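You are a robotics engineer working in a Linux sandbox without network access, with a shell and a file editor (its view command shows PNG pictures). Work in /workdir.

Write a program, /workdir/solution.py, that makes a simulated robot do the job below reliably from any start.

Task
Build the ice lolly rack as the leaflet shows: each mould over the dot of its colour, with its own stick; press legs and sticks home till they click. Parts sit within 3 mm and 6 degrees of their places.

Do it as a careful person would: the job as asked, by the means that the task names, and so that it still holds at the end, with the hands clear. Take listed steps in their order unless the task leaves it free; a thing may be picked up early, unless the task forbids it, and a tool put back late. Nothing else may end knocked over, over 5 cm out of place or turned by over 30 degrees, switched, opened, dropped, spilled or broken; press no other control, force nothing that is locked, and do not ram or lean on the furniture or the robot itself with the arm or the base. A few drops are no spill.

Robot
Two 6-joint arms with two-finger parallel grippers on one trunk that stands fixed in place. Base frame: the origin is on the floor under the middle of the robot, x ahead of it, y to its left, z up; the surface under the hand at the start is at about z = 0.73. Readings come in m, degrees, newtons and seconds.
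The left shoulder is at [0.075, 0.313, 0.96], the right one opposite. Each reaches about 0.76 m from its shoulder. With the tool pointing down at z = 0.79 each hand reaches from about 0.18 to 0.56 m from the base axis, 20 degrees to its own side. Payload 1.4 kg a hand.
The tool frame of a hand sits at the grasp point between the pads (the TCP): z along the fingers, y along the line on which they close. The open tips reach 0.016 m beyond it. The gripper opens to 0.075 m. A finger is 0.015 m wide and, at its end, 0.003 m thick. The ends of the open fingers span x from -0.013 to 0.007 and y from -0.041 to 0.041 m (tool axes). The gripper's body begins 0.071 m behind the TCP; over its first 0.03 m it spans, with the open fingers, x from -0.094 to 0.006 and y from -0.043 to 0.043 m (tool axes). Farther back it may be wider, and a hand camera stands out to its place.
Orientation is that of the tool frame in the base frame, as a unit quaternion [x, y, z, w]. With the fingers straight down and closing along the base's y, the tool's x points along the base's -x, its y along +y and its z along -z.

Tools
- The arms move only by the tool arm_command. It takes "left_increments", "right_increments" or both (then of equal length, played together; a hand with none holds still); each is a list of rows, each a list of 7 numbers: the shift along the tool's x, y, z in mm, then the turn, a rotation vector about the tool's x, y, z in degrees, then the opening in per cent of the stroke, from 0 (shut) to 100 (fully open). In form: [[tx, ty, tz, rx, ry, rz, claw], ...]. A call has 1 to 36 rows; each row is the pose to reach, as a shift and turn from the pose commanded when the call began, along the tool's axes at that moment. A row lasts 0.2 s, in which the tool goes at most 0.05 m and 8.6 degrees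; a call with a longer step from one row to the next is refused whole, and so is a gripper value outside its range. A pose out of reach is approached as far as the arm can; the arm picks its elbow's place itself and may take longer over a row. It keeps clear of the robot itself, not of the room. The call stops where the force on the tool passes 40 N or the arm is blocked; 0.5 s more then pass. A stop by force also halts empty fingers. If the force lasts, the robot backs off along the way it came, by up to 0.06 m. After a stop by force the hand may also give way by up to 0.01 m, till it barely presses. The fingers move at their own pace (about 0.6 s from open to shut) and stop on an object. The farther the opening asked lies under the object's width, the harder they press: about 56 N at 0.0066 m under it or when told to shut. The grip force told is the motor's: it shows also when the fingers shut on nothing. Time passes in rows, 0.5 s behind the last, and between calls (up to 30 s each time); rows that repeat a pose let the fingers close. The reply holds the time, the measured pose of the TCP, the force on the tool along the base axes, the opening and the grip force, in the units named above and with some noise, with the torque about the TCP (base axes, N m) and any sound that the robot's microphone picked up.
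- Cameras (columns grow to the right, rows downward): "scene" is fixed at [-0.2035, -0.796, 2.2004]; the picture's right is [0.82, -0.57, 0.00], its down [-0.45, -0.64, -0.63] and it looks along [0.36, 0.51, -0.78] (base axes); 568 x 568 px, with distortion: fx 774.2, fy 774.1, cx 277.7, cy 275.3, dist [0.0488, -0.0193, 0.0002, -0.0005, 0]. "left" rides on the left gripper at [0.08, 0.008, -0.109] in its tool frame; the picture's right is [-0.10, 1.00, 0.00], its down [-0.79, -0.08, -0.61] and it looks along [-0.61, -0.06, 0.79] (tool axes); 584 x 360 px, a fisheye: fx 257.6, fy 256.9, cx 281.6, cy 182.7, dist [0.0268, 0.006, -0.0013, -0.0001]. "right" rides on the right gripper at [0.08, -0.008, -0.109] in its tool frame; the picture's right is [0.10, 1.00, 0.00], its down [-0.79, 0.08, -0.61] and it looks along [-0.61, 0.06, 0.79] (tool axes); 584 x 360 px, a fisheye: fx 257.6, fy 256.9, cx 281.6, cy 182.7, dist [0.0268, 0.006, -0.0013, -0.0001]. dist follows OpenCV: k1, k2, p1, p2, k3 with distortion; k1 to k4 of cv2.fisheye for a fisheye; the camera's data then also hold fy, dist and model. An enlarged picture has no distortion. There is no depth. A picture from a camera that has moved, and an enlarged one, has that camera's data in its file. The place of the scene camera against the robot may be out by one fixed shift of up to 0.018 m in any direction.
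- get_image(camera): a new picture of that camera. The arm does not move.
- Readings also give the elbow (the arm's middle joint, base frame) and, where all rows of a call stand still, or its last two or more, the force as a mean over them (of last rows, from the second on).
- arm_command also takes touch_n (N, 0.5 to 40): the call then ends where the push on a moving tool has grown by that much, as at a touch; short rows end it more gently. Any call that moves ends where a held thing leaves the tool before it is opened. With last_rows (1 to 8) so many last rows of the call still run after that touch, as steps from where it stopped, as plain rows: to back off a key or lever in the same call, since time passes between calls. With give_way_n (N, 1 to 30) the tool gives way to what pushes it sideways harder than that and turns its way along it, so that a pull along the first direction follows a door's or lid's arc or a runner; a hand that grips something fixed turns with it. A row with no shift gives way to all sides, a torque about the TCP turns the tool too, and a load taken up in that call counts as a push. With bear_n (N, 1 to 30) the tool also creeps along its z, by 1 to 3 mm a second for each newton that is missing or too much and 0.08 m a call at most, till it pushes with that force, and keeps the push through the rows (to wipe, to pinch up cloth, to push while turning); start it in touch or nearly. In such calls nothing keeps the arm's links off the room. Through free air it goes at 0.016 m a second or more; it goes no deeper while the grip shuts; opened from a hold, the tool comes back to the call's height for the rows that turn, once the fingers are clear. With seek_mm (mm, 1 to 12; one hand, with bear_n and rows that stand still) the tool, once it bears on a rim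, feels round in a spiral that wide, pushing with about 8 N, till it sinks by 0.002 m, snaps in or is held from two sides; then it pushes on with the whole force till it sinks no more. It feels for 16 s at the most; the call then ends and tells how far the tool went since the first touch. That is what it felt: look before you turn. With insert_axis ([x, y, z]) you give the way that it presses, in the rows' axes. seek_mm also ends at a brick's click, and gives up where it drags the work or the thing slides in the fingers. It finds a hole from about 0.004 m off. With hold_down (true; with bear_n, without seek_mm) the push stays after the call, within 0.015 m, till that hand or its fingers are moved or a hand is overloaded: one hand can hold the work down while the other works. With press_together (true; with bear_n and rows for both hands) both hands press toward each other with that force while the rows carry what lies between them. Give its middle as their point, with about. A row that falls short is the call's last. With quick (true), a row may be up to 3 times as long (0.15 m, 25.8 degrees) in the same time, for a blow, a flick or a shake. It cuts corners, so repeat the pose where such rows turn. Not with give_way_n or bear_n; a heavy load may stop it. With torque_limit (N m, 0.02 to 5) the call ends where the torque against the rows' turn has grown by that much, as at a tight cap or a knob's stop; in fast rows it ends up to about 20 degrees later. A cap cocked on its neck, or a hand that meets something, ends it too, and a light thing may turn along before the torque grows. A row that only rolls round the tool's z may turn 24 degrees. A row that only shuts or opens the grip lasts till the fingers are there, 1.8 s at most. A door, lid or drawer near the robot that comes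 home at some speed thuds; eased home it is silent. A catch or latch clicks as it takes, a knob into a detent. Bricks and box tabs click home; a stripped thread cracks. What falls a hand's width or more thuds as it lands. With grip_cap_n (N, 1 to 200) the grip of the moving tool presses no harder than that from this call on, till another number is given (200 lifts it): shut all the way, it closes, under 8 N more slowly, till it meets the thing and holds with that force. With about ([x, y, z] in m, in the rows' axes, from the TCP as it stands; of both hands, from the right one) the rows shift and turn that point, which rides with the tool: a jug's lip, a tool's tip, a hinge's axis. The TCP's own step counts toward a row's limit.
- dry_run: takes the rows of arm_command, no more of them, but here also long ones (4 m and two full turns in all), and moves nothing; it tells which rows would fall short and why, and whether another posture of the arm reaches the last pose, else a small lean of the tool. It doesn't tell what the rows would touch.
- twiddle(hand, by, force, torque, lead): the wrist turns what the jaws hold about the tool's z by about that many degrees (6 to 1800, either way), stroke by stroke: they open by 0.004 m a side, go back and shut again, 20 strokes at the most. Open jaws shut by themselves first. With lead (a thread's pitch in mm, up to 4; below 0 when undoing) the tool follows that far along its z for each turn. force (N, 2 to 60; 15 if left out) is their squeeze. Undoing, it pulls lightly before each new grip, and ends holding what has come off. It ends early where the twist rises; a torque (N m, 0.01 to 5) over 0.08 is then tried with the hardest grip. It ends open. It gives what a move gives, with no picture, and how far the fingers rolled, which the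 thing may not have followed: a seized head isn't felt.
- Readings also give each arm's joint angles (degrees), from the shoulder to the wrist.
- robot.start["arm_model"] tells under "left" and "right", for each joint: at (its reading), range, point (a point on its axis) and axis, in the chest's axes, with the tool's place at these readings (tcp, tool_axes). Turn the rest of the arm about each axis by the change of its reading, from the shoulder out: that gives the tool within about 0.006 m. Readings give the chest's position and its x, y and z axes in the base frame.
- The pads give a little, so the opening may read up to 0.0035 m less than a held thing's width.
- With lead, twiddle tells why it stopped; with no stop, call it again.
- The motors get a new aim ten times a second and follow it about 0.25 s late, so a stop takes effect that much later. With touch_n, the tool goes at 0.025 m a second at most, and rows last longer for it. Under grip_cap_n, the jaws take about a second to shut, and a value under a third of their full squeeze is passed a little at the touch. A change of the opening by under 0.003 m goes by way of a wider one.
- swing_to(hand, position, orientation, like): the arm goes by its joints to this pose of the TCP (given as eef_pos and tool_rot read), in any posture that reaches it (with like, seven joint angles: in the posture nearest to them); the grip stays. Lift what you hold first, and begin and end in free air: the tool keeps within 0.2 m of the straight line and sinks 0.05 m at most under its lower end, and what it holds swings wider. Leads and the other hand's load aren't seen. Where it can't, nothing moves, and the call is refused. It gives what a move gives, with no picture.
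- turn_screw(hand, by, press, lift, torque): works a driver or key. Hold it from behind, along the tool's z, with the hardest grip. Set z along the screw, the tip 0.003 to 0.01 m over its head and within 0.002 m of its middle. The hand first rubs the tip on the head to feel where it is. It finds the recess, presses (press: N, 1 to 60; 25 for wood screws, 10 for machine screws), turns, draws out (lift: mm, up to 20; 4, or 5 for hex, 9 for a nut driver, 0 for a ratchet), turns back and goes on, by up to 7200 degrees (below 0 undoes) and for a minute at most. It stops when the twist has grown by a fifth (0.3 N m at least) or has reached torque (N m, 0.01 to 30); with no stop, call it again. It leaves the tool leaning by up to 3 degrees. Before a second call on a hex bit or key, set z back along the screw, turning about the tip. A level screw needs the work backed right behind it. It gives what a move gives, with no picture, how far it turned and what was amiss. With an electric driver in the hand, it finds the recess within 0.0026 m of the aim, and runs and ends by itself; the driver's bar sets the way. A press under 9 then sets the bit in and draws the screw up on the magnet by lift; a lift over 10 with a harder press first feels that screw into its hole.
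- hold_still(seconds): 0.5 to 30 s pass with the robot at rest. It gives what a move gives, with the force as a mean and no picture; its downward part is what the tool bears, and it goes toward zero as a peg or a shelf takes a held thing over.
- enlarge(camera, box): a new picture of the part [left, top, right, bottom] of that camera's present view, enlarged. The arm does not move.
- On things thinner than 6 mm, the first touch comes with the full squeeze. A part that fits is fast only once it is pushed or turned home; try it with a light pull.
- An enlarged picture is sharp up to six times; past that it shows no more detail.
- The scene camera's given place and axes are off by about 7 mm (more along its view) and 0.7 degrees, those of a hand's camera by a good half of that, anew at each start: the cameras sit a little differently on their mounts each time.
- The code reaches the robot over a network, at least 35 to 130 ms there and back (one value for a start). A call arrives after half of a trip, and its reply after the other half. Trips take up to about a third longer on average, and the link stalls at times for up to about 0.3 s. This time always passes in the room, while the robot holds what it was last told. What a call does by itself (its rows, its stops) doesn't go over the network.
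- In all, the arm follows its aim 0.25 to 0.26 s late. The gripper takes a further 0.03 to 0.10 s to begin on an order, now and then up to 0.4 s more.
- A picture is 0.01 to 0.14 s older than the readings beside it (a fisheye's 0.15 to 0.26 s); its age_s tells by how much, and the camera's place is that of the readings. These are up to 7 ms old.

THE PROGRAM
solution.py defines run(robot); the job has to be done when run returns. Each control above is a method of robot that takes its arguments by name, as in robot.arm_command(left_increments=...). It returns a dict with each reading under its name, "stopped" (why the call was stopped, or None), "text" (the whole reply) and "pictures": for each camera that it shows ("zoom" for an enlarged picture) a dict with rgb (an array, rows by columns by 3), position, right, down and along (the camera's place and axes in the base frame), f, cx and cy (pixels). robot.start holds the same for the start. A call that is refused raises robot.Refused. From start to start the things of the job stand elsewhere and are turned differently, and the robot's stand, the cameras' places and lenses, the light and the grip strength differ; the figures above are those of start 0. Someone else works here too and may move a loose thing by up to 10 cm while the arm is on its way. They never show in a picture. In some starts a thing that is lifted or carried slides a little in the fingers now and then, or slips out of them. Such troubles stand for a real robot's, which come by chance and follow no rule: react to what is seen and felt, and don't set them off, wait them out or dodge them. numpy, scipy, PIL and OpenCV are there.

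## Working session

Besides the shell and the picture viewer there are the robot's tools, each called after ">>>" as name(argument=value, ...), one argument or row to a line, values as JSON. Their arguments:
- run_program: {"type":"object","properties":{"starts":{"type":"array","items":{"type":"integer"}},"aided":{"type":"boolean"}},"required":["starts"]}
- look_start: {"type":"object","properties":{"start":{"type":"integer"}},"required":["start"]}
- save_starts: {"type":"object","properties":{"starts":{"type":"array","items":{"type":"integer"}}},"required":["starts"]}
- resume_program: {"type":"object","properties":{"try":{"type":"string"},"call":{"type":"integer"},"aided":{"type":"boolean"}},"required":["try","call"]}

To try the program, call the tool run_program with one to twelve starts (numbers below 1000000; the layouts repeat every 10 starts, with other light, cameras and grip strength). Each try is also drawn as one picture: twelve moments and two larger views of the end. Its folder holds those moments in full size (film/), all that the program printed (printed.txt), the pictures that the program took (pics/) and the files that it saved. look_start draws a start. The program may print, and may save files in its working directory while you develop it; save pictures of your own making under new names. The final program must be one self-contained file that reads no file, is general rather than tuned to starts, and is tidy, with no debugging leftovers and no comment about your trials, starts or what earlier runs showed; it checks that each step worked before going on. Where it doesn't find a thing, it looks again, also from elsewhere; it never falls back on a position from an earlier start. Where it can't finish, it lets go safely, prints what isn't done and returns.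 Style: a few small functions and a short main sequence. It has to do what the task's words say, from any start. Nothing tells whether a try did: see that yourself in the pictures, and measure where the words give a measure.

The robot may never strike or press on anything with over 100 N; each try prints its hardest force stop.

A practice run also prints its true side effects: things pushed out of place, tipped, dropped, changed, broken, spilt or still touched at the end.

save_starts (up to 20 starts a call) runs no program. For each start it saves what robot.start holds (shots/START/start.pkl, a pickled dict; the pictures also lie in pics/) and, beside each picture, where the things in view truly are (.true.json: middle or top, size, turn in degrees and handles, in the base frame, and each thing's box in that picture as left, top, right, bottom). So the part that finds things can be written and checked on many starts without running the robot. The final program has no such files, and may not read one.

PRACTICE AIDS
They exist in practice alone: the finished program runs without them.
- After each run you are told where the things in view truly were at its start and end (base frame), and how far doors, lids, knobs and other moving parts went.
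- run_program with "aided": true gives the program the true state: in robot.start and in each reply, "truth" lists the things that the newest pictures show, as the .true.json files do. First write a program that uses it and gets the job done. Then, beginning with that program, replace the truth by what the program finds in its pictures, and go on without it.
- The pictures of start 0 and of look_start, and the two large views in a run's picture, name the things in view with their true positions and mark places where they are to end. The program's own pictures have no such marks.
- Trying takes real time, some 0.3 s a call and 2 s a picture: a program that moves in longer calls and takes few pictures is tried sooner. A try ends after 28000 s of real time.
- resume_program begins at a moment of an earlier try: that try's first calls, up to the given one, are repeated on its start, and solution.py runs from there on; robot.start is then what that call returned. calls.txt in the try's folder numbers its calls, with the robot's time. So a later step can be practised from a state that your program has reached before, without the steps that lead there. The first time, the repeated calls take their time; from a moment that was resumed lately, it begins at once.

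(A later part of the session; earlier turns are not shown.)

```bash
cd /workdir; cat src/g_room.py src/h_find.py src/j_parts.py
```

```text
# ---------------------------------------------------------------- the workplace

class Room:
    """The robot, its arms and the parts, all in the frame that the rack's base has at the start."""

    def __init__(self, robot):
        self.robot, self.reply, self.random = robot, robot.start, np.random.default_rng(0)
        self.robot_pose, self.fixed, self.parts, self.snaps, self.pops = pose(), [], [], 0, 0
        self.arms = [Arm(self, hand) for hand in SIDE]

    def call(self, name, **arguments):
        try:
            reply = getattr(self.robot, name)(**arguments)
        except self.robot.Refused as refusal:
            raise Trouble(f"{name} was refused: {refusal}") from refusal
        self.reply = {**self.reply, **reply}
        heard = " ".join(line for line in reply["text"].splitlines() if line.startswith("heard"))
        self.snaps, self.pops = self.snaps + heard.count("snap"), self.pops + heard.count("pop")
        return self.reply

    @property
    def missing_clicks(self):
        """How many of the parts in place have not clicked, or have popped out again."""
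        return sum(part.done and part.kind.clicks for part in self.parts) - self.snaps + self.pops

    def things(self, *but):
        """Everything that stands in the room or is held, as (pose, shape)."""
        for arm in self.arms:
            if arm.load:
                arm.load.pose = arm.tool @ arm.in_hand
        return self.fixed + [(part.pose, part.shape) for part in self.parts if part.pose is not None and part not in but]

    def move_rack(self, change):
        """Shift the base and all that sits on it, keeping it level."""
        base = change @ self.parts[0].pose
        for part in self.parts:
            if part.done:
                part.pose = pose(base[:3, 3], (0, 0, turn_of(base)[2])) @ part.seat

    def move_board(self, change):
        """Shift the board with its woodwork and the loose parts on it."""
        self.fixed = [(change @ T, shape) for T, shape in self.fixed[:len(GROUND + WOODWORK)]] + PALE_THINGS
        for part in self.parts:
            if not part.done and part.pose is not None and abs(part.pose[1, 3]) < 0.43:
                part.pose = change @ part.pose


def base_in(view, low, high, degrees):
    """The pose of the base in a picture, how much of its outline shows there, and how sure the pose is."""
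    starts = guesses(BASE, "white", [view], spin(2, np.arange(-degrees, degrees + 1, 3)), low, high, 8)
    starts = [T @ pose((0, y, 0)) for y in (0, 0.03, -0.03) for T in starts]
    return best_fit(BASE, "white", starts, [view], [25, 25, 25, 6, 6, 6], reaches=(0.008, 0.016))


def find_base(room):
    """Put the room's frame on the base, looking from several places if need be."""
    room.fixed = [(pose(), Shape([box((0, 1000), (-1000, 1000), (600, 860))]))]
    for x, y in ((0.33, 0.0), (0.3, 0.15), (0.38, 0.07)):
        for arm in room.arms:
            with contextlib.suppress(Trouble):
                arm.other.park()
                arm.travel(arm.solve(pose((x, y * SIDE[arm.hand], 1.02)) @ spin(1, -20) @ POINTING_DOWN)[0])
                T, score, *_ = base_in(arm.look(), (0.25, -0.3, 0.75), (0.65, 0.3, 0.75), 45)
                note("find base", score)
                if score > 0.7:
                    room.robot_pose = inv(pose((*T[:2, 3], 0.758), (0, 0, turn_of(T)[2])))
                    room.fixed = GROUND + WOODWORK + PALE_THINGS + UNSEEN_PARTS
                    return
    raise Trouble("the rack's base is not to be seen")


def sight_base(arm, wider):
    """Look at the base from where the hand is, and add that to the arm's calibration."""
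    view = arm.look(BASE.corners + wider * np.sign(BASE.corners))
    match = best_fit(BASE, "white", [pose()], [view], [25, 25, 25, 6, 6, 6], reaches=(0.008, 0.016))
    if match.score < 0.9:
        match = better(match, base_in(view, (-0.06, -0.06, -0.009), (0.06, 0.06, -0.009), 12))
    note("sight", arm.hand, match.score, step_of(match.pose))
    if match.score > 0.75:
        doubt = match.doubt + np.diag([0, 0, 0.2, 0.05, 0.05, 0.05]) ** 2
        arm.sightings.append((arm.geared, inv(match.pose) @ view.T, np.linalg.cholesky(inv(doubt)).T))
        arm.calibrate()
        arm.white = np.median(sample(view.smooth, view.pixels(carry(match.pose, ring((75, 255), 8, 0)[0]))[None])[0], 0)


def calibrate_arm(arm, count=11):
    """Look at the base from postures that differ as much as can be."""
    arm.other.park()
    tried = []
    while len(arm.sightings) < count:
        known = len(arm.sightings) > 2
        q, _ = arm.lookouts(np.zeros(3), (0.24, 0.36), 0.06 if known else 0.09, 0.6 if known else 0.9)
        if not len(q) or len(tried) > 2 * count:
            raise Trouble(f"the {arm.hand} camera does not get enough good pictures of the base")
        tried.append(q[cdist(q, tried).min(1).argmax() if known else length(q - arm.q).argmin() if not tried
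                       else np.abs(cdist(q, tried).min(1) - 50).argmin()])
        with contextlib.suppress(Trouble):
            arm.travel(tried[-1], 0.06)
            sight_base(arm, 0.015 if known else 0.04)


def survey(arm):
    """Pictures from above of the arm's half of the table."""
    arm.other.park()
    arm.set_opening(0.004)
    views = []
    for k, y in enumerate((0.03, 0.22, 0.4) if arm.hand == "left" else (-0.05, -0.23, -0.41, -0.59)):
        for x in (-0.11, 0.05, 0.2)[::(-1) ** k]:
            middle = np.array([x, y, BOARD_Z / 1000])
            q, eyes = arm.lookouts(middle, (0.28, 0.34), 0.04, 0.45)
            if len(q):
                with contextlib.suppress(Trouble):
                    arm.travel(q[np.argmin(length(q - arm.q) / 600 + length(unit(eyes - middle) - Z))], 0.04)
                    views.append(arm.look())
    return views


def dot_colours(views):
    """The colours of the dots on the base, from its +y end on."""
    dots = np.array([[[(DOT_X + dx, y + dy, 0) for dx in (-2, 0, 2) for dy in (-2, 0, 2)] for y in HOLE_Y]]) / 1000
    votes = np.array([evidence(colour, showing(views, np.zeros(3), 0.45), dots)[0].mean(1) for colour in COLOURS])
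    return [list(COLOURS)[k] for k in linear_sum_assignment(-votes.T)[1]]


# ---------------------------------------------------------------- finding the parts

def attitudes(tilts, rolls, step):
    return np.array([spin(2, yaw) @ spin(0, tilt) @ spin(2, roll) for tilt in tilts
                     for roll in (rolls if tilt % 180 else [0]) for yaw in range(0, 360 if tilt % 180 else 180, step)])


LYING_FLAT = attitudes([0], [0], 3)
ANY_WAY_UP = attitudes((0, 18, 65, 85, 104, 122, 180), (0, 45, 90, 135), 15)
TABLE_LOW, TABLE_HIGH = np.array([-0.21, -0.74, -0.022]), np.array([0.32, 0.475, 0.04])


def showing(views, point, within=0.6):
    """The pictures that have a point in them, nearest first."""
    views = [view for view in views if (np.abs(view.pixels(point) / view.size - 0.5) < 0.55).all()
             and length(point - view.T[:3, 3]) < within]
    return sorted(views, key=lambda view: length(point - view.T[:3, 3]))


def recognise(room, part, views, low=TABLE_LOW, high=TABLE_HIGH):
    """The best match for a part that rests on something inside a box."""
    shape, things, best = part.shape, room.things(part), Match(None, 0.0)
    pale = [] if part.look in COLOURS else PALE_THINGS
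    alike = [(other.pose, other.shape) for other in room.parts
             if other is not part and other.pose is not None and (pale or other.look == part.look)]
    blotted = [view.without(alike + pale).without(things[len(GROUND):], part.look) for view in views]
    for spot in [None] if shape.rim else hot_spots(part.look, blotted, low, high, 6):
        if shape.rim:
            starts = guesses(shape, part.look, blotted, LYING_FLAT, (*low[:2], -0.017), (*high[:2], -0.003), 6, things, 0.007)
        else:
            corners = (*spot[:2] - 0.03, low[2]), (*spot[:2] + 0.03, high[2])
            starts = guesses(shape, part.look, showing(blotted, spot), ANY_WAY_UP, *corners, 9, things)
        for T in starts:
            match = fit(shape, part.look, T, showing(views, carry(T, shape.middle))[:7], [10, 10, 10, 12, 12, 12], 0.008, things)
            hover, mistakable = (clearance(carry_balls(match.pose[None], shape.balls), near)[0] for near in (things, pale))
            best = better(best, match._replace(score=match.score * ramp(abs(hover), 0.02, 0.006) * ramp(mistakable, -0.02, 0.02)))
        if best.score > 0.62:
            break
    return best


def refit(room, part, views, spread):
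    """The best match near the pose that the part is thought to have. A leg may be the other way up."""
    match = fit(part.shape, part.look, part.pose, views, [spread] * 6, 0.006, room.things(part))
    if part.shape is LEG:
        flipped = fit(LEG, part.look, match.pose @ pose((0, 0, 0.07), (180, 0, 0)), views, [spread] * 6, 0.006, room.things(part))
        return flipped if flipped.score > match.score + 0.05 else match
    return match


def find_parts(room, views, high=TABLE_HIGH):
    """Find in pictures of the whole table each loose part that is not where it was."""
    loose = sorted((part for part in room.parts if not part.done), key=lambda part: (part.look not in COLOURS, -part.shape.radius))
    for part in loose:
        if part.pose is not None and refit(room, part, showing(views, carry(part.pose, part.shape.middle))[:7], 4).score < 0.45:
            part.pose, part.score = None, 0.0
    for least in (0.45, 0.25):
        for part in loose:
            if part.score < 0.65:
                T, part.score, *_ = recognise(room, part, views, high=high)
                part.pose = T if part.score > least else None


def widened(points, by):
    return points + by * unit(points - points.mean(0))


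def close_views(arm, points, but=None, margin=0.02, steepness=0.5, taken=()):
    """Enlarged pictures of some points, one by one, from directions that differ from each other and from those taken."""
    middle, things, other = (points.min(0) + points.max(0)) / 2, arm.room.things(but), arm.other.balls()
    size = length(points - middle).max()
    lookouts = arm.lookouts(middle, (0.15 + 0.6 * size, 0.27 + 0.6 * size), margin, steepness, max(0.6 - 3 * size, 0))
    q, eyes = (column[:200] for column in lookouts)
    sights, marks = unit(eyes - middle), points[thinned(points, size / 3)] + 0.003 * Z
    cost = np.array([4 * (hidden(things, eye, marks, 0) | shaded(other, eye, marks)).mean() for eye in eyes])
    cost += 3 * (sights[:, 2] - 0.72) ** 2 + 3 * length(eyes - middle) + 0.4 * ramp(q[:, 2], 50, 30)
    used = [unit(view.T[:3, 3] - middle) for view in taken]
    for _ in range(8 if len(q) else 0):
        k = np.argmin(cost + length(q - arm.q) / 300 + sum(2 * (sights @ sight) ** 4 for sight in used))
        cost[k] += 3
        with contextlib.suppress(Trouble):
            arm.travel(q[k])
            used.append(sights[k])
            yield arm.look(widened(points, 0.015))


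def nearer_arm(room, point):
    """The arm on the side of a point, with the other one out of its way and its fingers out of its sight."""
    arm = room.arms[int(carry(inv(room.robot_pose), point)[1] < 0)]
    arm.other.park()
    if arm.opening > 0.03:
        arm.set_opening(0.02)
    return arm


def inspect(room, part):
    """Look at a part from close by, and round there if it isn't where it was. Tells if it was found."""
    shape, middle = part.shape, carry(part.pose, part.shape.middle)
    arm = nearer_arm(room, middle)
    views = list(islice(close_views(arm, shape.points(part.pose), part), 2))
    match = refit(room, part, views, 7)
    note("inspect", match.score, step_of(inv(part.pose) @ match.pose), view=views[0] if views else None, draw=[(match.pose, shape)])
    for reach, enough in ((0.02, 0.75), (0.13, 0.66)):
        if match.score < enough and views:
            if reach > 0.1:
                views += islice(close_views(arm, middle + 0.11 * np.c_[OCTAGON, np.zeros(8)], part), 3)
            low, high = np.maximum(middle - reach, TABLE_LOW), middle + (reach, reach, 0.03)
            match = better(match, recognise(room, part, views, low, high))
            note("inspect wider", reach, match.score, view=views[-1], draw=[(match.pose, shape)])
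    part.pose, part.score = match[:2] if match.score > (0.5 if part.look in COLOURS else 0.66) else (None, 0.0)
    return part.pose is not None


def locate(room, part):
    """Make sure where a loose part is, looking over the whole table if need be."""
    if part.pose is None or not inspect(room, part):
        find_parts(room, survey(room.arms[0]) + survey(room.arms[1]), TABLE_HIGH + 0.07 * Z)
        if part.pose is None or not inspect(room, part):
            part.failures += 2
            raise Trouble(f"the {part.name} is not to be seen")


def find_rack(arm):
    """Look for the rack round the place where it was."""
    room, base = arm.room, arm.room.parts[0]
    views = list(islice(close_views(arm, BASE.points(base.pose, 0.08), base, steepness=0.7), 3))
    middle, reach, best = carry(base.pose, BASE.middle), (0.11, 0.11, 0), Match(None, 0.0)
    turns = spin(2, turn_of(base.pose)[2] + np.arange(-45, 46, 3))
    for T in [base.pose] + guesses(BASE, "white", views, turns, middle - reach, middle + reach, 12) if views else []:
        on_it = [(T @ part.seat, part.shape) for part in room.parts[1:] if part.done]
        best = better(best, fit(BASE, "white", T, views, [20, 20, 1, 0.2, 0.2, 6], 0.012, on_it))
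    note("find rack", best.score, view=views[0] if views else None, draw=[(best.pose, BASE)] if best.score else [])
    if best.score > 0.5:
        room.move_rack(best.pose @ inv(base.pose))


def find_board(room):
    """See if the board has been dragged, going by the rack that stands on it."""
    arm, before = min(room.arms, key=lambda arm: bool(arm.load)), room.parts[0].pose
    arm.other.park()
    find_rack(arm)
    change = room.parts[0].pose @ inv(before)
    change, corners = shifted(change, -change[2, 3] * Z), WOODWORK[0][1].corners
    note("board", step_of(change))
    if length(carry(change, corners) - corners).max() > 0.006:
        room.move_board(change)


def sight_seat(room, onto, views):
    """Measure where a part of the rack is, and shift the pictures so that they agree on it. Tells if it is there."""
    starts = [onto.pose @ pose((x, y, -room.parts[0].pose[2, 3])) for x, y in [(0, 0), *(0.009 * OCTAGON)]]
    spread = [4, 4, 1, 0.05, 0.05, 0.5 if onto.shape.rim else 0.05]
    match = best_fit(onto.shape, onto.look, starts, views, spread, room.things(onto), (0.006,), 0.6)
    for view in views: note("onto", match.score, step_of(inv(onto.pose) @ match.pose), np.ravel(match.shifts), view=view, draw=[(match.pose, onto.shape)])
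    if match.score > 0.4:
        room.move_rack(match.pose @ inv(onto.pose))
        for view, shift in zip(views, match.shifts):
            view.centre = view.centre + shift
    return match.score > 0.4


# ---------------------------------------------------------------- the kinds of parts

class Kind:
    """A shape, the ways to grip it, and how it goes into its place (lengths given in mm).

    entry is how far it goes down in all, and drop how much of that it may slide by itself. nose is the height in the
    shape that counts for the fit, and span how far that reaches along y. A part with a thin end is lowered straight
    to the height lead. A blunt one is set down a little aside of its place and with a tilt (degrees about x and y).
    """

    def __init__(self, name, shape, look, entry=0, drop=0, nose=0, span=0, lead=0, aside=(0, 0), tilt=(0, 0), clicks=False):
        self.name, self.shape, self.look, self.tilt, self.clicks = name, shape, look, np.array(tilt), clicks
        self.entry, self.drop, self.span, self.lead = np.array([entry, drop, span, lead]) / 1000
        self.nose, self.aside = nose / 1000 * Z, np.array(aside) / 1000

    def grips(self):
        return Grips(self.shape, np.random.default_rng(0))


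class Part:
    """A part, its seat in the base's frame, and the part that it goes onto."""

    def __init__(self, kind, onto=None, y=0, z=0, colour=None):
        self.kind, self.shape, self.look = kind, kind.shape, colour or kind.look
        self.name = f"{colour} {kind.name}" if colour else kind.name
        self.onto, self.seat = onto, pose((0, y / 1000, z / 1000))
        self.pose, self.score, self.failures, self.snags = None, 0.0, 0, 0
        self.done = self.clicked = self.seen_home = False

    @property
    def goal(self):
        return self.onto.goal @ inv(self.onto.seat) @ self.seat if self.onto else self.pose

    @property
    def surroundings(self):
        """Points of the part that this one goes onto, near its place."""
        own, under = self.shape.points(self.goal), self.onto.shape.points(self.onto.pose)
        return under[(cdist(under[:, :2], own[:, :2]).min(1) < 0.03) & (under[:, 2] > under[:, 2].max() - 0.02)]


def leaflet_steps(colours):
    """The parts for each step of the leaflet, given the colours of the dots."""
    base = Part(Kind("base", BASE, "white"))
    base.pose, base.score, base.done, base.seen_home = pose(), 1.0, True, True
    pan = Kind("pan", PAN, "grey", entry=11, span=115, aside=(3.5, 3.5), tilt=(1, 5))
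    leg = Kind("leg", LEG, "grey", entry=10, nose=-12, aside=(3.5, 3), tilt=(8, 5), clicks=True)
    plate = Part(Kind("plate", PLATE, "white", entry=14, drop=2, nose=-6, span=SLOT_Y, aside=(4, 0), tilt=(0, -6.5)), base, 0, 78)
    mould = Kind("mould", MOULD, None, entry=65, drop=5, lead=14)
    stick = Kind("stick", STICK, None, entry=58, nose=-6, lead=30, clicks=True)
    moulds = [Part(mould, plate, y, 78.5, colour) for y, colour in zip(HOLE_Y, colours)]
    sticks = [Part(stick, onto, y, 93.5, onto.look) for y, onto in zip(HOLE_Y, moulds)]
    return [[base], [Part(pan, base, 0, -11)], [Part(leg, base, y, 2) for y in (SLOT_Y, -SLOT_Y)], [plate], moulds, sticks]
```

```bash
cd /workdir; cat src/k_moves.py
```

```text
# ---------------------------------------------------------------- taking hold and letting go

SLIDE = np.array([4, 1.2, 4, 4, 8, 4])
FINGERTIP = np.array([0.002, 0, 0.016])


def ways_out(arm, T, first, turning):
    """Sets of ways in two legs from the tool pose T, the plain ones first, each with how fast its room is to grow."""
    back, homeward = -T[:3, 2], unit((carry(arm.footing(arm.errors), SHOULDER[arm.hand]) - T[:3, 3]) * LEVEL)
    sides = unit(BEVELS[BEVELS[:, 2] >= 0] + 0.15 * Z)
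    plain = [(0.035 * first, 0.03 * then) for then in (first, Z, unit(Z + homeward))]
    winding = [(far * way, 0.06 * then) for way in (first, back, unit(back + Z), *sides) for far in (0.012, 0.03, 0.06)
               for then in (Z, unit(Z + homeward), back)]
    share = np.array([0, 0.08, 0.2, 0.33, 0.46, 0.6, 0.73, 0.86, 1])[:, None]
    for legs, turn, growth in [(plain, 0, 0.12), (winding, 0, 0.12)] + turning * [(6 * winding, 1, 0.12)] + [(winding, 0, 0)]:
        legs, progress = np.array(legs), np.r_[share, np.ones_like(share[2:])]
        poses = shifted(T, np.concatenate([share * legs[:, :1], legs[:, :1] + share[2:] * legs[:, 1:]], 1))
        turns = turn * progress * arm.room.random.normal(0, (0.2, 0.2, 0.6), (len(legs), 1, 3))
        poses[..., :3, :3] = Rotation.from_rotvec(turns.reshape(-1, 3)).as_matrix().reshape(len(legs), -1, 3, 3) @ T[:3, :3]
        yield poses, growth


def way_out(arm, T, opening, things, load=None):
    """Two poses by which the tool gets from T into free air, with a load of balls in its frame; or None."""
    first = -T[:3, 2] if load is None else Z
    bodies = [] if load is None else [lambda poses: carry_balls(poses, load)]
    bodies.append(lambda poses: arm.balls(arm.solve(poses)[0], opening))
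    for ways, growth in ways_out(arm, T, first, load is not None):
        ways = ways[(arm.solve(ways)[1] > 1).all(1)]
        merit = 0.02 * unit(ways[:, 1, :3, 3] - T[:3, 3]) @ first - gap(T, ways[:, -1])[1] / 1000
        for body, near in product(bodies, (things[:len(GROUND)], things[len(GROUND):] + arm.stand)):
            if len(ways):
                space = clearance(body(ways), near, arm.other.balls(), 0.015)
                least = np.minimum(space[:, :1] + growth * length(ways[..., :3, 3] - T[:3, 3]), 0.003 + 0.02 * growth) - 0.0006
                good = (space >= least).all(1) & (space[:, -1] > 0.006)
                ways, merit = ways[good], (merit + np.sqrt(space.clip(0)).mean(1))[good]
        if len(ways):
            return ways[np.argmax(merit + arm.room.random.normal(0, 0.002, len(ways))), [8, -1]]


def withdraw(arm):
    """Draw the hand, with what it holds, into free air."""
    load = arm.load and carry_balls(arm.in_hand, arm.load.shape.balls)
    way = way_out(arm, arm.tool, max(arm.opening, arm.width), arm.room.things(arm.load), load)
    if not arm.thread([shifted(arm.tool, 0.04 * Z) if arm.load else backed(arm.tool, 0.04)] if way is None else way):
        raise Snag(f"the {arm.hand} hand is caught on something")


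def let_go(arm, wider=0.009):
    """Open the fingers a little and draw the hand away."""
    arm.set_opening(arm.width + wider)
    arm.load.pose = arm.load.goal if arm.load.done else arm.tool @ arm.in_hand
    arm.load = None
    withdraw(arm)


def held_match(arm, views):
    """The best match for the load, which may have slid or turned between the pads."""
    part, pad, things = arm.load, pose(PAD_POINT), arm.room.things(arm.load)
    moves = step_of(inv(arm.in_hand) @ pad @ SMALL_STEPS @ inv(pad) @ arm.in_hand) / 0.01 * SLIDE[:, None]
    turns = np.array([0, 1, -1, 2.5, -2.5, 4.5, -4.5, 7, -7]) * min(10, 0.6 / part.shape.radius)
    slid = [arm.tool @ pad @ nudge((x, 0, z, 0, turn, 0)) @ inv(pad) @ arm.in_hand
            for x, z in ((0, 0), (0, 8), (8, 0), (-8, 0)) for turn in turns]
    match = best_fit(part.shape, part.look, slid[:3], views, moves.T @ moves, things, (0.006, 0.012))
    if match.score < 0.78:
        match = better(match, best_fit(part.shape, part.look, slid[3:], views, moves.T @ moves, things, enough=0.8))
    if match.score < 0.55 and len(views) > 2 and not part.shape.rim:
        middle = carry(part.pose, part.shape.middle)
        starts = guesses(part.shape, part.look, views, ANY_TURNS[:3000], middle - 0.04, middle + 0.04, 8)
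        match = better(match, best_fit(part.shape, part.look, starts, views, [8] * 6, things))
    return match


def watch(arm, sharp, *more):
    """Measure how the load lies in the hand, to so many metres. Returns the pictures, which show more points too."""
    part, views = arm.load, []
    points = np.vstack([part.shape.points(arm.tool @ arm.in_hand), *more])
    own = arm.look(widened(points, 0.015))
    for view in chain([own], islice(close_views(arm.other, points, part, 0.04, 0.15, [own]), 4)):
        views.append(view)
        match = held_match(arm, views)
        note("watch", match.score, 1e3 * match.blur(part.shape.points(match.pose)), step_of(inv(arm.tool) @ match.pose @ inv(arm.in_hand)), arm.width, view=view, draw=[(match.pose, part.shape)])
        if match.score > 0.78 and match.blur(part.shape.points(match.pose)) < sharp:
            break
    if match.score < 0.45:
        if arm.width < 0.001:
            arm.lose()
        raise Trouble(f"the {part.name} is not seen well in the hand")
    arm.in_hand = inv(arm.tool) @ match.pose
    return views


def grasp(arm, part, grip, width, way_in, square):
    """Go to a part, see just where it is, and shut the fingers on it. square is the grip without its skew."""
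    planned, points = part.pose, part.shape.points(part.pose)
    arm.travel(arm.solve(way_in[1])[0])
    if not arm.sees(points[length(points - (planned @ grip)[:3, 3]) < 0.06]):
        arm.thread(way_in[:1])
    view, things = arm.look(part.shape.points(planned, 0.014)), arm.room.things(part)
    T, score, *_ = best_fit(part.shape, part.look, [planned], [view], [1.5] * 6, things, (0.005, 0.008), 0.7)
    note("pre-grasp", score, step_of(inv(planned) @ T), view=view, draw=[(T, part.shape)])
    if score < 0.4:
        T, (shown, *_, covered) = planned, outline(view, part.shape, planned, things)
        if len(shown) > 20 + covered / 2:
            raise Trouble(f"the {part.name} is no longer where it was")
    there = arm.thread([T @ inv(planned) @ way_in[0], T @ grip]) and arm.settle(T @ grip, 0.0015)
    miss, opening = step_of(inv(arm.tool) @ T @ grip), arm.opening
    if there:
        arm.set_opening(0)
    note("gripped", miss, arm.width, width)
    if not there or abs(arm.width - width) > 0.005:
        arm.set_opening(opening)
        arm.trace(T @ inv(planned) @ way_in, 0.007)
        raise Snag(f"the fingers have missed the {part.name}")
    arm.load, arm.in_hand = part, nudge(miss * (1, 0, 1, 0, 1, 0)) @ inv(square)
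    return T @ inv(planned)


def pick_up(arm, part, numbers):
    """Pick a part up with a grip. Returns False, with nothing touched, if there is no way to it."""
    arm.other.park()
    things = arm.room.things(part)
    (grip, square), (width, _), _ = part.kind.grips.make(numbers * np.array([[1] * 7, [1] * 5 + [0] * 2]))
    opening, T = opening_for(width, numbers), part.pose @ grip
    way_in = way_out(arm, T, opening, things + [(part.pose, part.shape)])
    lift = way_out(arm, T, width, things if part.failures < 2 else arm.room.fixed, carry_balls(inv(grip), part.shape.balls))
    if way_in is None or lift is None:
        return False
    arm.set_opening(opening)
    try:
        arm.route(arm.solve(way_in[1])[0], 0.02)
    except NoWay:
        return False
    lift, start = grasp(arm, part, grip, width, way_in, square) @ lift, arm.tool
    if not arm.thread(lift):
        arm.thread([start] if gap(arm.tool, start)[0] < gap(lift[0], start)[0] + 0.005 else [lift[0], start], 0.012)
        let_go(arm)
        raise Snag(f"the {part.name} is caught on something")
    return True


def touch(room, spot, way=np.zeros(3)):
    """Set the shut fingertips of a hand on a spot from which they can go some way. Returns the arm and the tool's pose."""
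    poses = shifted(ANY_TURNS[ANY_TURNS[:, 2, 2] < -0.45], spot) @ pose(-FINGERTIP)
    shifts = (0.007 * Z, 0.04 * Z, way + 0.04 * Z)
    costs = np.array([sum(pose_costs(arm, shifted(poses, by), 0.003, room.things()) for by in shifts)
                      + 8 * (1 + poses[:, 2, 2]) + 99 * bool(arm.load) for arm in room.arms])
    if costs.min() > 10:
        raise NoWay("no finger reaches the spot to press on")
    which, k = np.unravel_index(costs.argmin(), costs.shape)
    arm, T = room.arms[which], poses[k]
    arm.other.park()
    arm.set_opening(0.003)
    arm.travel(arm.solve(shifted(T, 0.04 * Z))[0])
    if not arm.thread([shifted(T, 0.005 * Z)]):
        raise Snag(f"the {arm.hand} hand is caught on something")
    arm.trace([shifted(T, -0.002 * Z)], 0.0025)
    return arm, T


def lift_off(arm):
    arm.push(arm.tool, FINGERTIP, -0.5 * Z, 4)
    arm.thread([shifted(arm.tool, 0.04 * Z)])


def drag(room, part):
    """Slide a part with a fingertip to where it can be gripped best."""
    start, points, things, costs = part.pose, part.shape.points(part.pose), room.things(part), {}
    middle, raising = carry(start, part.shape.middle), np.linspace(0, 0.07 * Z, 8)
    spot = points[np.argmax(points[:, 2] - 2 * length((points - middle) * LEVEL) - hidden(things, middle + Z, points, 0.008))]
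    for way in np.c_[np.vstack([0.035 * OCTAGON, 0.07 * OCTAGON]), np.zeros(16)]:
        space = clearance(carry_balls(shifted(start, np.linspace(0, way, 8)), part.shape.balls), things)
        if space.min() > min(space[0], 0) - 0.002:
            part.pose = shifted(start, way)
            overhead = clearance(carry_balls(shifted(part.pose, raising), part.shape.balls), things[len(GROUND):]).min()
            grip = min(pick_grips(arm, part, things)[1].min(initial=99) for arm in room.arms)
            costs[tuple(way)] = grip + 20 * length(way) + 3 * ramp(overhead, 0.02, 0)
    part.pose = start
    note("drag", costs)
    if costs:
        way = np.array(min(costs, key=costs.get))
        arm, T = touch(room, spot, way)
        arm.push(T, FINGERTIP, -2 * Z, 3)
        arm.push(shifted(T, way), FINGERTIP, -2 * Z, 12)
        part.pose = shifted(start, way)
        lift_off(arm)


def fetch(room, part):
    """Pick the part up in the way that suits the rest of its journey best. A hard one is left for later at first."""
    options, grips = [], part.kind.grips
    for arm in room.arms if part.snags < 2 else []:
        numbers, costs = pick_grips(arm, part, room.things(part))
        able = np.flatnonzero(costs < (2.5, 6, 4, 10)[part.failures % 4])
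        if len(able):
            T, width, _ = grips.make(numbers[able] * (1, 1, 1, 1, 1, 0, 0))
            onward = place_costs(arm, part, T, width).min(0)
            if (costs[able] + onward).min() > costs[0] + 2.5:
                after = onward_costs(arm.other, part)
                for k in np.sort(thinned(numbers[able, :5], 1.5 * grips.cell))[:40]:
                    onward[k] = min(onward[k], (grips.beside(T[k], width[k]) + after).min())
            options += zip(costs[able] + onward, [arm] * len(able), numbers[able])
    for cost, arm, numbers in sorted(options, key=lambda option: option[0])[:20]:
        note("try", arm.hand, cost, numbers)
        if cost < 20 and pick_up(arm, part, numbers):
            return arm
    part.snags %= 2
    if part.failures:
        drag(room, part)
    raise NoWay(f"neither hand can get at the {part.name}")


def hand_over(giver, grip, width, T):
    """Pass the load at the pose T to the other hand, which takes it with a grip; not so if it has slid in the fingers."""
    taker, part, before = giver.other, giver.load, giver.in_hand
    if clearance(giver.balls(giver.solve(T @ inv(before))[0])[None], [], taker.balls(), 0.1)[0] < 0.1:
        taker.park()
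    giver.travel(giver.solve(T @ inv(before))[0])
    taker.set_opening(width + 0.012)
    watch(giver, 0.0016)
    far, angle = gap(before, giver.in_hand)
    if far > 0.004 or angle > 6:
        return giver
    part.pose = giver.tool @ giver.in_hand
    grasp(taker, part, grip, width, np.array([backed(part.pose @ grip, by) for by in (0.03, 0.06)]), grip)
    let_go(giver, 0.012)
    return taker


def ready_hand(arm):
    """Pass the load from hand to hand till it is held so that it can go into its place."""
    part, grips = arm.load, arm.load.kind.grips
    for _ in range(7):
        own = held_costs(arm).min()
        passed = grips.beside(inv(arm.in_hand), arm.width + 0.001) + onward_costs(arm.other, part) if own > 3 else np.zeros(0)
        better = [k for k in np.argsort(passed)[:30] if passed[k] < (own - 0.5 if own < 10 else 20)]
        meetings = ((k, meeting(arm, grips.T[k], grips.width[k])) for k in better)
        k, T = next(((k, T) for k, T in meetings if T is not None), (None, None))
        note("own", arm.hand, own, "pass", None if k is None else (passed[k], grips.width[k], step_of(grips.T[k]), step_of(T)))
        if T is None and own < 10:
            return arm
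        if T is None:
            break
        arm = hand_over(arm, grips.T[k], grips.width[k], T)
        dump(arm.room, "passed " + part.name)
    raise NoWay(f"the {part.name} can't be brought into a fitting grip")


def put_down(arm):
    """Lay the load on a free spot of the board."""
    room, shape = arm.room, arm.load.shape
    arm.other.park()
    poses = ANY_WAY_UP[room.random.integers(len(ANY_WAY_UP), size=9000)] @ pose(-shape.middle)
    height = -shape.points(poses)[..., 2].min(1)
    poses = shifted(poses, np.c_[room.random.uniform((-0.16, -0.4), (0.05, 0.4), (len(poses), 2)), height + BOARD_Z / 1000 + 0.001])
    keep = np.flatnonzero(arm.solve(shifted(poses, 0.05 * Z) @ inv(arm.in_hand))[1] > 3)
    keep = keep[np.argsort(height[keep])[:1500]]
    space = clearance(carry_balls(poses[keep], shape.balls), room.things(arm.load)[len(GROUND):], most=0.04)
    cost = pose_costs(arm, poses[keep] @ inv(arm.in_hand), arm.width + 0.009, room.things(arm.load))
    T = poses[keep[np.argmin(cost + 100 * height[keep] + 0.05 / space.clip(0.001))]] @ inv(arm.in_hand)
    arm.travel(arm.solve(shifted(T, 0.05 * Z))[0])
    arm.trace([T], 0.007)
    let_go(arm)
```

```bash
cd /workdir; cat src/l_place.py src/m_main.py; cat exp/devlog.py exp/b70.py
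```

```text
# ---------------------------------------------------------------- putting a part in its place

CORNERS = np.array([(1, 1), (-1, -1), (1, -1), (-1, 1)])


def held_at(arm, shift, turn=(0, 0, 0)):
    """The tool's pose with the load's nose shifted from its place, and the load turned about the nose."""
    nose = arm.load.kind.nose
    return arm.load.goal @ pose(nose + shift, turn) @ pose(-nose) @ inv(arm.in_hand)


def offset(arm, y=0.0):
    """How far the load's nose, or a point beside it, is from its place."""
    point = arm.load.kind.nose + y * Y
    return carry(inv(arm.load.goal) @ arm.tool @ arm.in_hand, point) - point


def height(arm):
    """How far the higher end of the load is above its place."""
    return max(offset(arm, side * arm.load.kind.span)[2] for side in (1, -1))


def push(arm, T, force, rows):
    arm.push(T, carry(arm.in_hand, arm.load.kind.nose), arm.load.goal[:3, :3] @ force, rows)


def raised(arm, level):
    """The tool's pose with the load lifted straight up till its nose is at least that far above its place."""
    return shifted(arm.tool, max(level - offset(arm)[2], 0) * Z)


def leaning(kind, corner):
    """The shift and the turn with which a part starts toward a corner of its seat."""
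    return np.r_[-kind.aside * corner, 0], np.r_[kind.tilt * corner[::-1] * (-1, 1), 0]


def easy_corners(arm):
    """The corners of the seat, those first toward which the arm tilts the load most easily."""
    kind, poses = arm.load.kind, []
    for corner in CORNERS:
        aside, turn = leaning(kind, corner)
        poses += [held_at(arm, aside + level * Z, turn) for level in (kind.entry, kind.entry + 0.008)]
    return CORNERS[np.argsort(pose_costs(arm, np.array(poses), arm.width, arm.room.things(arm.load)).reshape(4, 2).sum(1))]


def line_up(arm):
    """Hold the load over its place and measure both. Tells if the load is about where it was thought to be."""
    room, part, before = arm.room, arm.load, arm.in_hand
    q, spare = arm.solve(held_at(arm, (part.kind.entry + 0.022) * Z))
    if clearance(arm.balls(q)[None], [], arm.other.balls(), 0.04)[0] < 0.035:
        arm.other.park()
    arm.travel(q)
    views = watch(arm, 0.0012, part.surroundings)
    if not sight_seat(room, part.onto, views):
        views += islice(close_views(arm.other, part.surroundings, part.onto, 0.04, 0.4, views), 2)
        if not sight_seat(room, part.onto, views):
            find_rack(arm.other)
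            raise Trouble(f"the {part.onto.name} is no longer where it was")
    arm.in_hand = inv(arm.tool) @ held_match(arm, views).pose
    note("in hand", step_of(arm.in_hand @ inv(before)))
    if held_costs(arm)[0] > 13:
        raise Trouble(f"the {part.name} has slid in the fingers")
    return length(part.shape.points(arm.in_hand) - part.shape.points(before)).max() < 0.015


def lower_in(arm):
    """Let the load's thin end down into its seat. Tells if nothing was in the way."""
    kind = arm.load.kind
    above = held_at(arm, (kind.entry + 0.007) * Z)
    arm.trace([raised(arm, kind.entry + 0.007), above], 0.006)
    arm.settle(above, 0.0012)
    arm.trace([held_at(arm, (kind.entry - 0.014) * Z)], 0.004)
    show("entered", arm)
    if height(arm) > kind.entry - 0.005:
        return False
    arm.trace([held_at(arm, kind.lead * Z)], 0.007)
    show("lowered", arm)
    return height(arm) < kind.lead + 0.012


def feel_in(arm, corner, tap):
    """Set the tilted load down beside its place, draw it across till it sinks, and right it. Tells if it is in."""
    kind = arm.load.kind
    aside, turn = leaning(kind, corner)
    over = held_at(arm, aside + tap + (kind.entry + 0.005) * Z, turn)
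    arm.trace([raised(arm, kind.entry + 0.005), over], 0.006)
    arm.settle(over, 0.0006)
    show("over", arm)
    arm.trace([shifted(over, -0.008 * Z)], 0.0025)
    show("low", arm)
    across = [share * aside for share in (1, 0, -0.6, -1.2, -1.8)]
    along = [y * Y for y in (0.0025, 0.005, 0, -0.0025, -0.005) if kind.span]
    for aim in tap + np.array(across + along):
        for _ in range(3):
            now, before = offset(arm), height(arm)
            push(arm, held_at(arm, aim + (now[2] - 0.0015) * Z, turn), 250 * (aim - now) * LEVEL - 2.2 * Z, 3)
            show("feel %s" % (aim * 1e3)[:2], arm)
            if not 0.6 * kind.entry < height(arm) < before - 0.001:
                break
        if height(arm) < 0.6 * kind.entry:
            break
    push(arm, held_at(arm, offset(arm) - 0.0015 * Z), -2.2 * Z, 6)
    show("upright", arm)
    return height(arm) < 0.6 * kind.entry


def press_home(arm, force, most, aim=np.zeros(3)):
    """Push the load straight down, the harder the more it sticks, till it is down or has clicked there."""
    room, part = arm.room, arm.load
    while force < most and length(offset(arm) * LEVEL) < 0.008 and height(arm) > (-0.005 if part.kind.clicks else 0.0025):
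        before, snaps, clicked = height(arm), room.snaps, part.clicked
        push(arm, held_at(arm, aim + max(offset(arm)[2] - 0.007, -0.001) * Z), -force * Z, 4)
        show("press %g" % force, arm)
        part.clicked |= part.kind.clicks and (room.missing_clicks <= 0 or room.snaps > snaps and height(arm) < 0.003)
        if clicked or part.clicked and room.missing_clicks <= 0:
            break
        force += 1.6 * (before - height(arm) < 0.003)


def press_stick(arm):
    """Press the stick into its mould. While its plug stands on the mould's rim, set it down again a little elsewhere."""
    press_home(arm, 1, 10)
    for aim in np.c_[np.vstack([(0, 0), CORNERS * (0.0022, 0.0016)]), np.zeros(5)]:
        if arm.load.clicked or height(arm) < 0.0045:
            break
        push(arm, arm.tool, -0.5 * Z, 5)
        over = held_at(arm, aim + (offset(arm)[2] + 0.002) * Z)
        arm.trace([shifted(arm.tool, 0.002 * Z), over], 0.003)
        arm.settle(over, 0.001)
        show("again", arm)
        press_home(arm, 2.6, 10, aim)


def put_in(arm):
    """Bring the load into its place and let go of it there."""
    room, part, kind = arm.room, arm.load, arm.load.kind
    arm.in_hand, part.clicked = arm.in_hand @ HALF_TURNS[held_costs(arm).argmin()], False
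    for attempt in range(4):
        if not line_up(arm):
            continue
        dump(room, "above " + part.name)
        if kind.lead:
            part.done = lower_in(arm)
            if part.done and kind.clicks:
                press_stick(arm)
        else:
            missing, corner = room.missing_clicks, easy_corners(arm)[attempt % 2]
            part.done = any(feel_in(arm, corner, tap * Y) or kind.clicks and room.missing_clicks < missing for tap in (0, 0.0012, -0.0012))
            part.clicked = kind.clicks and room.missing_clicks <= missing
            if part.done and not part.clicked:
                press_home(arm, 3, 10 if kind.clicks else 7)
                part.done = part.clicked or height(arm) < (0.003 if kind.clicks else 0.005)
        if kind.clicks or not kind.lead:
            push(arm, arm.tool, -1.0 * Z, 5)
            show("relaxed", arm)
        if part.done:
            return let_go(arm)
        arm.trace([raised(arm, kind.entry + 0.02)], 0.006)
    raise Trouble(f"the {part.name} does not go into its place")


# ---------------------------------------------------------------- checking and pressing what is in the rack

def placed_match(room, part, views):
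    """The best match for a part in its place, or on the way into it."""
    shifts = [level * Z for level in np.arange(0, part.kind.entry / 2 + 0.007, 0.006)]
    starts = [part.goal @ pose(shift) for shift in shifts + [(x, y, 0.006) for x, y in 0.005 * CORNERS]]
    return best_fit(part.shape, part.look, starts, views, [3] * 6, room.things(part), (0.005,), 0.72)


def rise(part, T):
    """How far a part at the pose T stands out of its seat; infinite if it is not in the seat at all."""
    moves = part.shape.points(T) - min((part.shape.points(part.goal @ turn) for turn in HALF_TURNS),
                                       key=lambda points: length(points - part.shape.points(T)).max())
    inside = length(moves * LEVEL).max() < 0.012 and np.abs(moves[:, 2]).max() < part.kind.entry - 0.003
    return np.abs(moves[:, 2].mean()) + 0.3 * np.ptp(moves[:, 2]) if inside else np.inf


def seen_rise(room, part, views):
    """How far the pictures show the part to stand out of its seat, going by the rack in them or by the arms alone."""
    sight_seat(room, part.onto.onto if part.shape is STICK else part.onto, views)
    match = placed_match(room, part, views)
    for view in views: note("sits", part.name, match.score, step_of(inv(part.goal) @ match.pose), 1e3 * rise(part, match.pose), view=view, draw=[(match.pose, part.shape)])
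    return min(rise(part, shifted(match.pose, z * Z)) for z in (0, room.parts[0].pose[2, 3])) if match.score > 0.4 else np.inf


def placed_views(room, part, count):
    """Pictures from close by of a part's place."""
    points = np.vstack([part.shape.points(part.goal), part.surroundings])
    return list(islice(close_views(nearer_arm(room, part.goal[:3, 3]), points, part), count))


LIGHT = [-3 * Z, -6 * Z]
FIRM = [-4 * Z, -7 * Z, -10 * Z, -13 * Z]
ROCKING = [-4 * Z, -8 * Z, 1.5 * Y - 6 * Z, -1.5 * Y - 6 * Z]
STIRRING = [(x, y, -down) for x, y in 1.1 * CORNERS for down in (2.5, 9)]


def press_on(room, part, forces):
    """Press on the top of a part in the rack with the fingertips, with one force after the other, till it clicks."""
    top = part.shape.corners[:, 2].max() * Z + (0.019 * X if part.shape is MOULD else 0)
    seen, snaps = placed_match(room, part, placed_views(room, part, 2)), room.snaps
    spot, goal = carry(seen.pose if seen.score > 0.45 else part.goal, top), carry(part.goal, top)
    arm, T = touch(room, spot)
    for force in forces:
        for _ in range(5):
            tip = carry(arm.tool, FINGERTIP)
            if room.snaps > snaps and (part.shape is LEG or room.missing_clicks <= 0) or length((tip - spot) * LEVEL) > 0.012:
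                break
            arm.push(shifted(T, (goal - spot) * LEVEL + (max(tip[2] - 0.004, goal[2]) - spot[2]) * Z), FINGERTIP, np.array(force), 4)
            note("  press on", part.name, force, (carry(arm.tool, FINGERTIP) - goal) * 1e3, room.missing_clicks)
            if carry(arm.tool, FINGERTIP)[2] > tip[2] - 0.003:
                break
    lift_off(arm)


def secure(room):
    """Press on legs and sticks till no click is missing. After any pop the legs come first, since they pop out easily."""
    legs, sticks = ([part for part in room.parts if part.done and part.shape is shape] for shape in (LEG, STICK))
    unsure = [part for part in sticks if not part.clicked]
    rounds = [(unsure, FIRM), (legs, ROCKING), (unsure, STIRRING), (sticks, FIRM), (legs, ROCKING), (sticks, STIRRING)]
    harder, pops_before = ((part, forces) for parts, forces in rounds for part in parts), dict.fromkeys(legs, -1)
    for _ in range(10 + 8 * len(sticks)):
        due = [(leg, LIGHT) for leg in sorted(legs, key=pops_before.get) if pops_before[leg] < room.pops]
        part, forces = next(chain(due, harder), (None, None))
        if part is None or room.missing_clicks <= 0:
            break
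        pops_before[part] = room.pops
        with going_on(room):
            press_on(room, part, forces)
    for part in sticks:
        part.clicked = room.missing_clicks <= 0


def leeway(part):
    """How far a part may seem to stand out. Whether a stick is quite home is told better by its click than by pictures."""
    return 0.009 if part.shape is STICK and part.clicked else 0.003


def confirm(room, part):
    """See that a part sits in its place; press it down if it stands out."""
    points, most = widened(np.vstack([part.shape.points(part.goal), part.surroundings]), 0.015), leeway(part)
    out = seen_rise(room, part, [arm.look(points) for arm in room.arms if arm.sees(points)])
    for attempt in range(3):
        if out < most:
            break
        if attempt == 1 and out < np.inf and part.shape is not PAN:
            press_on(room, part, FIRM if part.shape is STICK else LIGHT)
        elif attempt == 1:
            find_rack(nearer_arm(room, part.goal[:3, 3]))
        out = seen_rise(room, part, placed_views(room, part, 3))
    part.seen_home = out < most
    if not part.seen_home:
        part.done = part.shape is STICK and (part.clicked or out < np.inf)
        raise Trouble(f"the {part.name} does not sit in its place")


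# ---------------------------------------------------------------- the job

def take_stock(room):
    """Calibrate the arms, read the dots and find the parts. Returns the steps of the leaflet."""
    find_base(room)
    views = []
    for arm in room.arms:
        calibrate_arm(arm)
        views += survey(arm)
    steps = leaflet_steps(dot_colours(views))
    room.fixed, room.parts = GROUND + WOODWORK + PALE_THINGS, sum(steps, [])
    find_parts(room, views)
    note([(part.name, round(float(part.score), 2)) for part in room.parts])
    dump(room, "surveyed")
    return steps


def bring(room, part):
    """Take a part from wherever it is to its place, and see that it sits there."""
    arm = next((arm for arm in room.arms if arm.load is part), None)
    if arm is None:
        locate(room, part)
        part.done = rise(part, part.pose) < (np.inf if part.shape is STICK else 0.0025)
    if not part.done:
        arm = arm or fetch(room, part)
        dump(room, "held " + part.name)
        put_in(ready_hand(arm))
    part.pose = part.goal
    if part.shape is STICK and not part.clicked:
        secure(room)
    confirm(room, part)
    dump(room, "done " + part.name)


def get_clear(room, keep):
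    """After a step that failed, bring the hands into free air, and lay down what they hold unless it is to be kept."""
    for arm in sorted(room.arms, key=lambda arm: arm.load is not None):
        with contextlib.suppress(Trouble):
            if arm.load and (arm.load.done or arm.other.load):
                let_go(arm)
            elif arm.room_for(arm.q[None], 0.02)[0] < 0.012:
                withdraw(arm)
            if arm.load and not keep:
                put_down(arm)


@contextlib.contextmanager
def going_on(room, part=None):
    """Go on after a step that makes trouble, and count that against the part."""
    try:
        yield
    except Trouble as trouble:
        print(f"{trouble}.")
        note("TROUBLE", trouble)
        snag = bool(part) and isinstance(trouble, Snag)
        rack = [(other.pose, other.shape) for other in room.parts if other.done]
        aside = snag and all(clearance(arm.balls()[None], rack, most=0.1)[0] > 0.06 for arm in room.arms)
        if part:
            part.failures, part.snags = part.failures + 1, part.snags + snag
        get_clear(room, keep=bool(part) and part.failures % 3 > 0)
        if aside:
            with contextlib.suppress(Trouble):
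                find_board(room)


def do_step(room, parts):
    """Fit the parts of one step. One that makes trouble is tried again, after the others unless it is in a hand."""
    waiting = [part for part in parts if part.onto and part.onto.done and not part.done]
    while waiting:
        part = waiting.pop(0)
        note("=====", part.name, part.failures)
        with going_on(room, part):
            bring(room, part)
        if part.failures < 14 and not part.done:
            waiting.insert(0 if any(arm.load for arm in room.arms) else len(waiting), part)


def review(room):
    """Look the rack over, and see to each mould without a stick and each stick that does not show in its place."""
    covered = [part.onto for part in room.parts if part.done]
    for arm in room.arms:
        doubtful = [part for part in room.parts if part.done and part.look in COLOURS and part not in covered
                    and part.seat[1, 3] * SIDE[arm.hand] > 0]
        with going_on(room):
            if doubtful:
                arm.other.park()
                views = list(islice(close_views(arm, np.vstack([part.shape.points(part.goal) for part in doubtful]), steepness=0.3), 3))
                doubtful = [part for part in doubtful if seen_rise(room, part, views) > leeway(part)]
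        for part in doubtful:
            with going_on(room):
                confirm(room, part)


def build(room, steps):
    """Go through the leaflet, as far as the parts in place allow."""
    for step in steps:
        do_step(room, step)
        if step is steps[-1]:
            review(room)
        secure(room)
        if not (any if step[0].look in COLOURS else all)(part.done for part in step):
            break


def report(room):
    missing = [part.name for part in room.parts if not (part.done and part.seen_home)] if room.parts else ["all parts"]
    print("Not in place: " + ", ".join(missing) + "." if missing else "All parts are in place.")
    if room.missing_clicks > 0:
        print(f"{room.missing_clicks} of the legs and sticks did not click home.")


def run(robot):
    room = Room(robot)
    with going_on(room):
        steps = take_stock(room)
        build(room, steps)
        if room.missing_clicks > 0 or not all(part.done for part in room.parts):
            build(room, steps)
    get_clear(room, keep=False)
    for arm in room.arms:
        with going_on(room):
            arm.park()
    report(room)


import pickle, time, traceback, os, json
np.set_printoptions(precision=2,suppress=True,linewidth=170)
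BUDGET=[9e9]; _N=[0]; _ROOM=[None]; LOG=open('log.txt','w')
def note(*a,view=None,draw=()):
    f=lambda x: '%.4g'%x if isinstance(x,float) else str(x)
    tag=''
    if view is not None:
        from PIL import Image
        im=view.rgb.copy()
        for T,s in [d for d in draw if d[0] is not None]:
            for p in outline(view,s,T)[1]: cv2.circle(im,tuple(np.rint(p*16).astype(int)),14,(255,0,255),-1,cv2.LINE_AA,4)
        _N[0]+=1; tag='[%03d]'%_N[0]; Image.fromarray(im).save('n%03d.jpg'%_N[0],quality=88)
    r=_ROOM[0]; print('#%d t%.0f r%.0f c%.0f'%(r.robot.n,r.reply['t'],time.time()-r.robot.t0,time.process_time()) if r else '',*map(f,a),tag,file=LOG,flush=True)
class Logged:
    def __init__(self, robot):
        self._r=robot; self.start=robot.start; self.Refused=robot.Refused; self.n=0; self.t0=time.time(); self.f=open('replies.txt','w'); self.tf=open('truth.jsonl','w')
    def __getattr__(self,name):
        def f(**k):
            if time.time()-self.t0>BUDGET[0]: raise TimeoutError('budget')
            r=getattr(self._r,name)(**k); self.n+=1
            if name in('get_image','enlarge') and r.get('truth'): print(json.dumps([self.n,r['truth']],default=str),file=self.tf,flush=True)
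            if 'heard' in r['text']: note('   HEARD',[l for l in r['text'].splitlines() if l.startswith('heard')])
            short={a:(b if not a.endswith('increments') else (len(b),b[-1])) for a,b in k.items()}
            print('##',self.n,name,short,'\n',r['text'] if name not in('get_image','enlarge') else '',file=self.f,flush=True)
            return r
        return f
def show(tag,arm):
    r=arm.room.reply
    note('  ',tag,(offset(arm)*1e3).round(1),'h%.1f'%(height(arm)*1e3),turn_of(inv(arm.load.goal)@arm.tool@arm.in_hand).round(1),r[arm.hand+'_force'],'m%d'%arm.room.missing_clicks)
def dump(room,name):
    d=dict(robot_pose=room.robot_pose,clicks=(room.snaps,room.pops),reply={k:v for k,v in room.reply.items() if k!='pictures'},n=room.robot.n,
      arms=[dict({k:v for k,v in a.__dict__.items() if k not in('room','load')},load=room.parts.index(a.load) if a.load else None) for a in room.arms],
      parts=[{k:v for k,v in p.__dict__.items() if k not in('kind','shape','onto')} for p in room.parts])
    for a in d['arms']:
        v=copy.copy(a['fisheye']); v.smooth=v.depth=v.rgb=None; v.maps={}; a['fisheye']=v.__dict__
    pickle.dump(d,open('state_%04d_%s.pkl'%(room.robot.n,name.replace(' ','_')),'wb'))
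def restore(robot,path):
    d=pickle.load(open(path,'rb'))
    room=Room.__new__(Room); room.robot=robot; room.reply={**d['reply']}; room.random=np.random.default_rng(0); room.snaps,room.pops=d['clicks'] if isinstance(d.get('clicks'),tuple) else (d.get('clicks',0),0); room.robot_pose=d['robot_pose']; robot.n=d['n']
    room.fixed=GROUND+WOODWORK+PALE_THINGS; room.arms=[]; room.steps=leaflet_steps(list(COLOURS)); room.parts=sum(room.steps,[])
    if len(d['parts'])==16:
        for p,s in zip(room.parts[1:],d['parts']): p.pose,p.score=s['pose'],s['score']
    else:
        for p,s in zip(room.parts,d['parts']): p.__dict__.update(s)
    for s in d['arms']:
        a=Arm.__new__(Arm); a.__dict__.update(s); a.room=room; v=View.__new__(View); v.__dict__.update(s['fisheye']); a.fisheye=v; a.load=None if s['load'] is None else room.parts[s['load']]; room.arms.append(a); a.__dict__.setdefault('aim',tool_of(a.hand,room.reply)); a.__dict__.setdefault('in_hand',None); a.__dict__.setdefault('swivel',a.read[0])
    _ROOM[0]=room
    return room
_run=run; _init=Room.__init__
def _init2(self,robot): _init(self,robot); _ROOM[0]=self
Room.__init__=_init2
def run(robot):
    try: _run(Logged(robot))
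    except Exception: traceback.print_exc(file=LOG); LOG.flush(); print('CRASH')
BUDGET[0]=95*60
```

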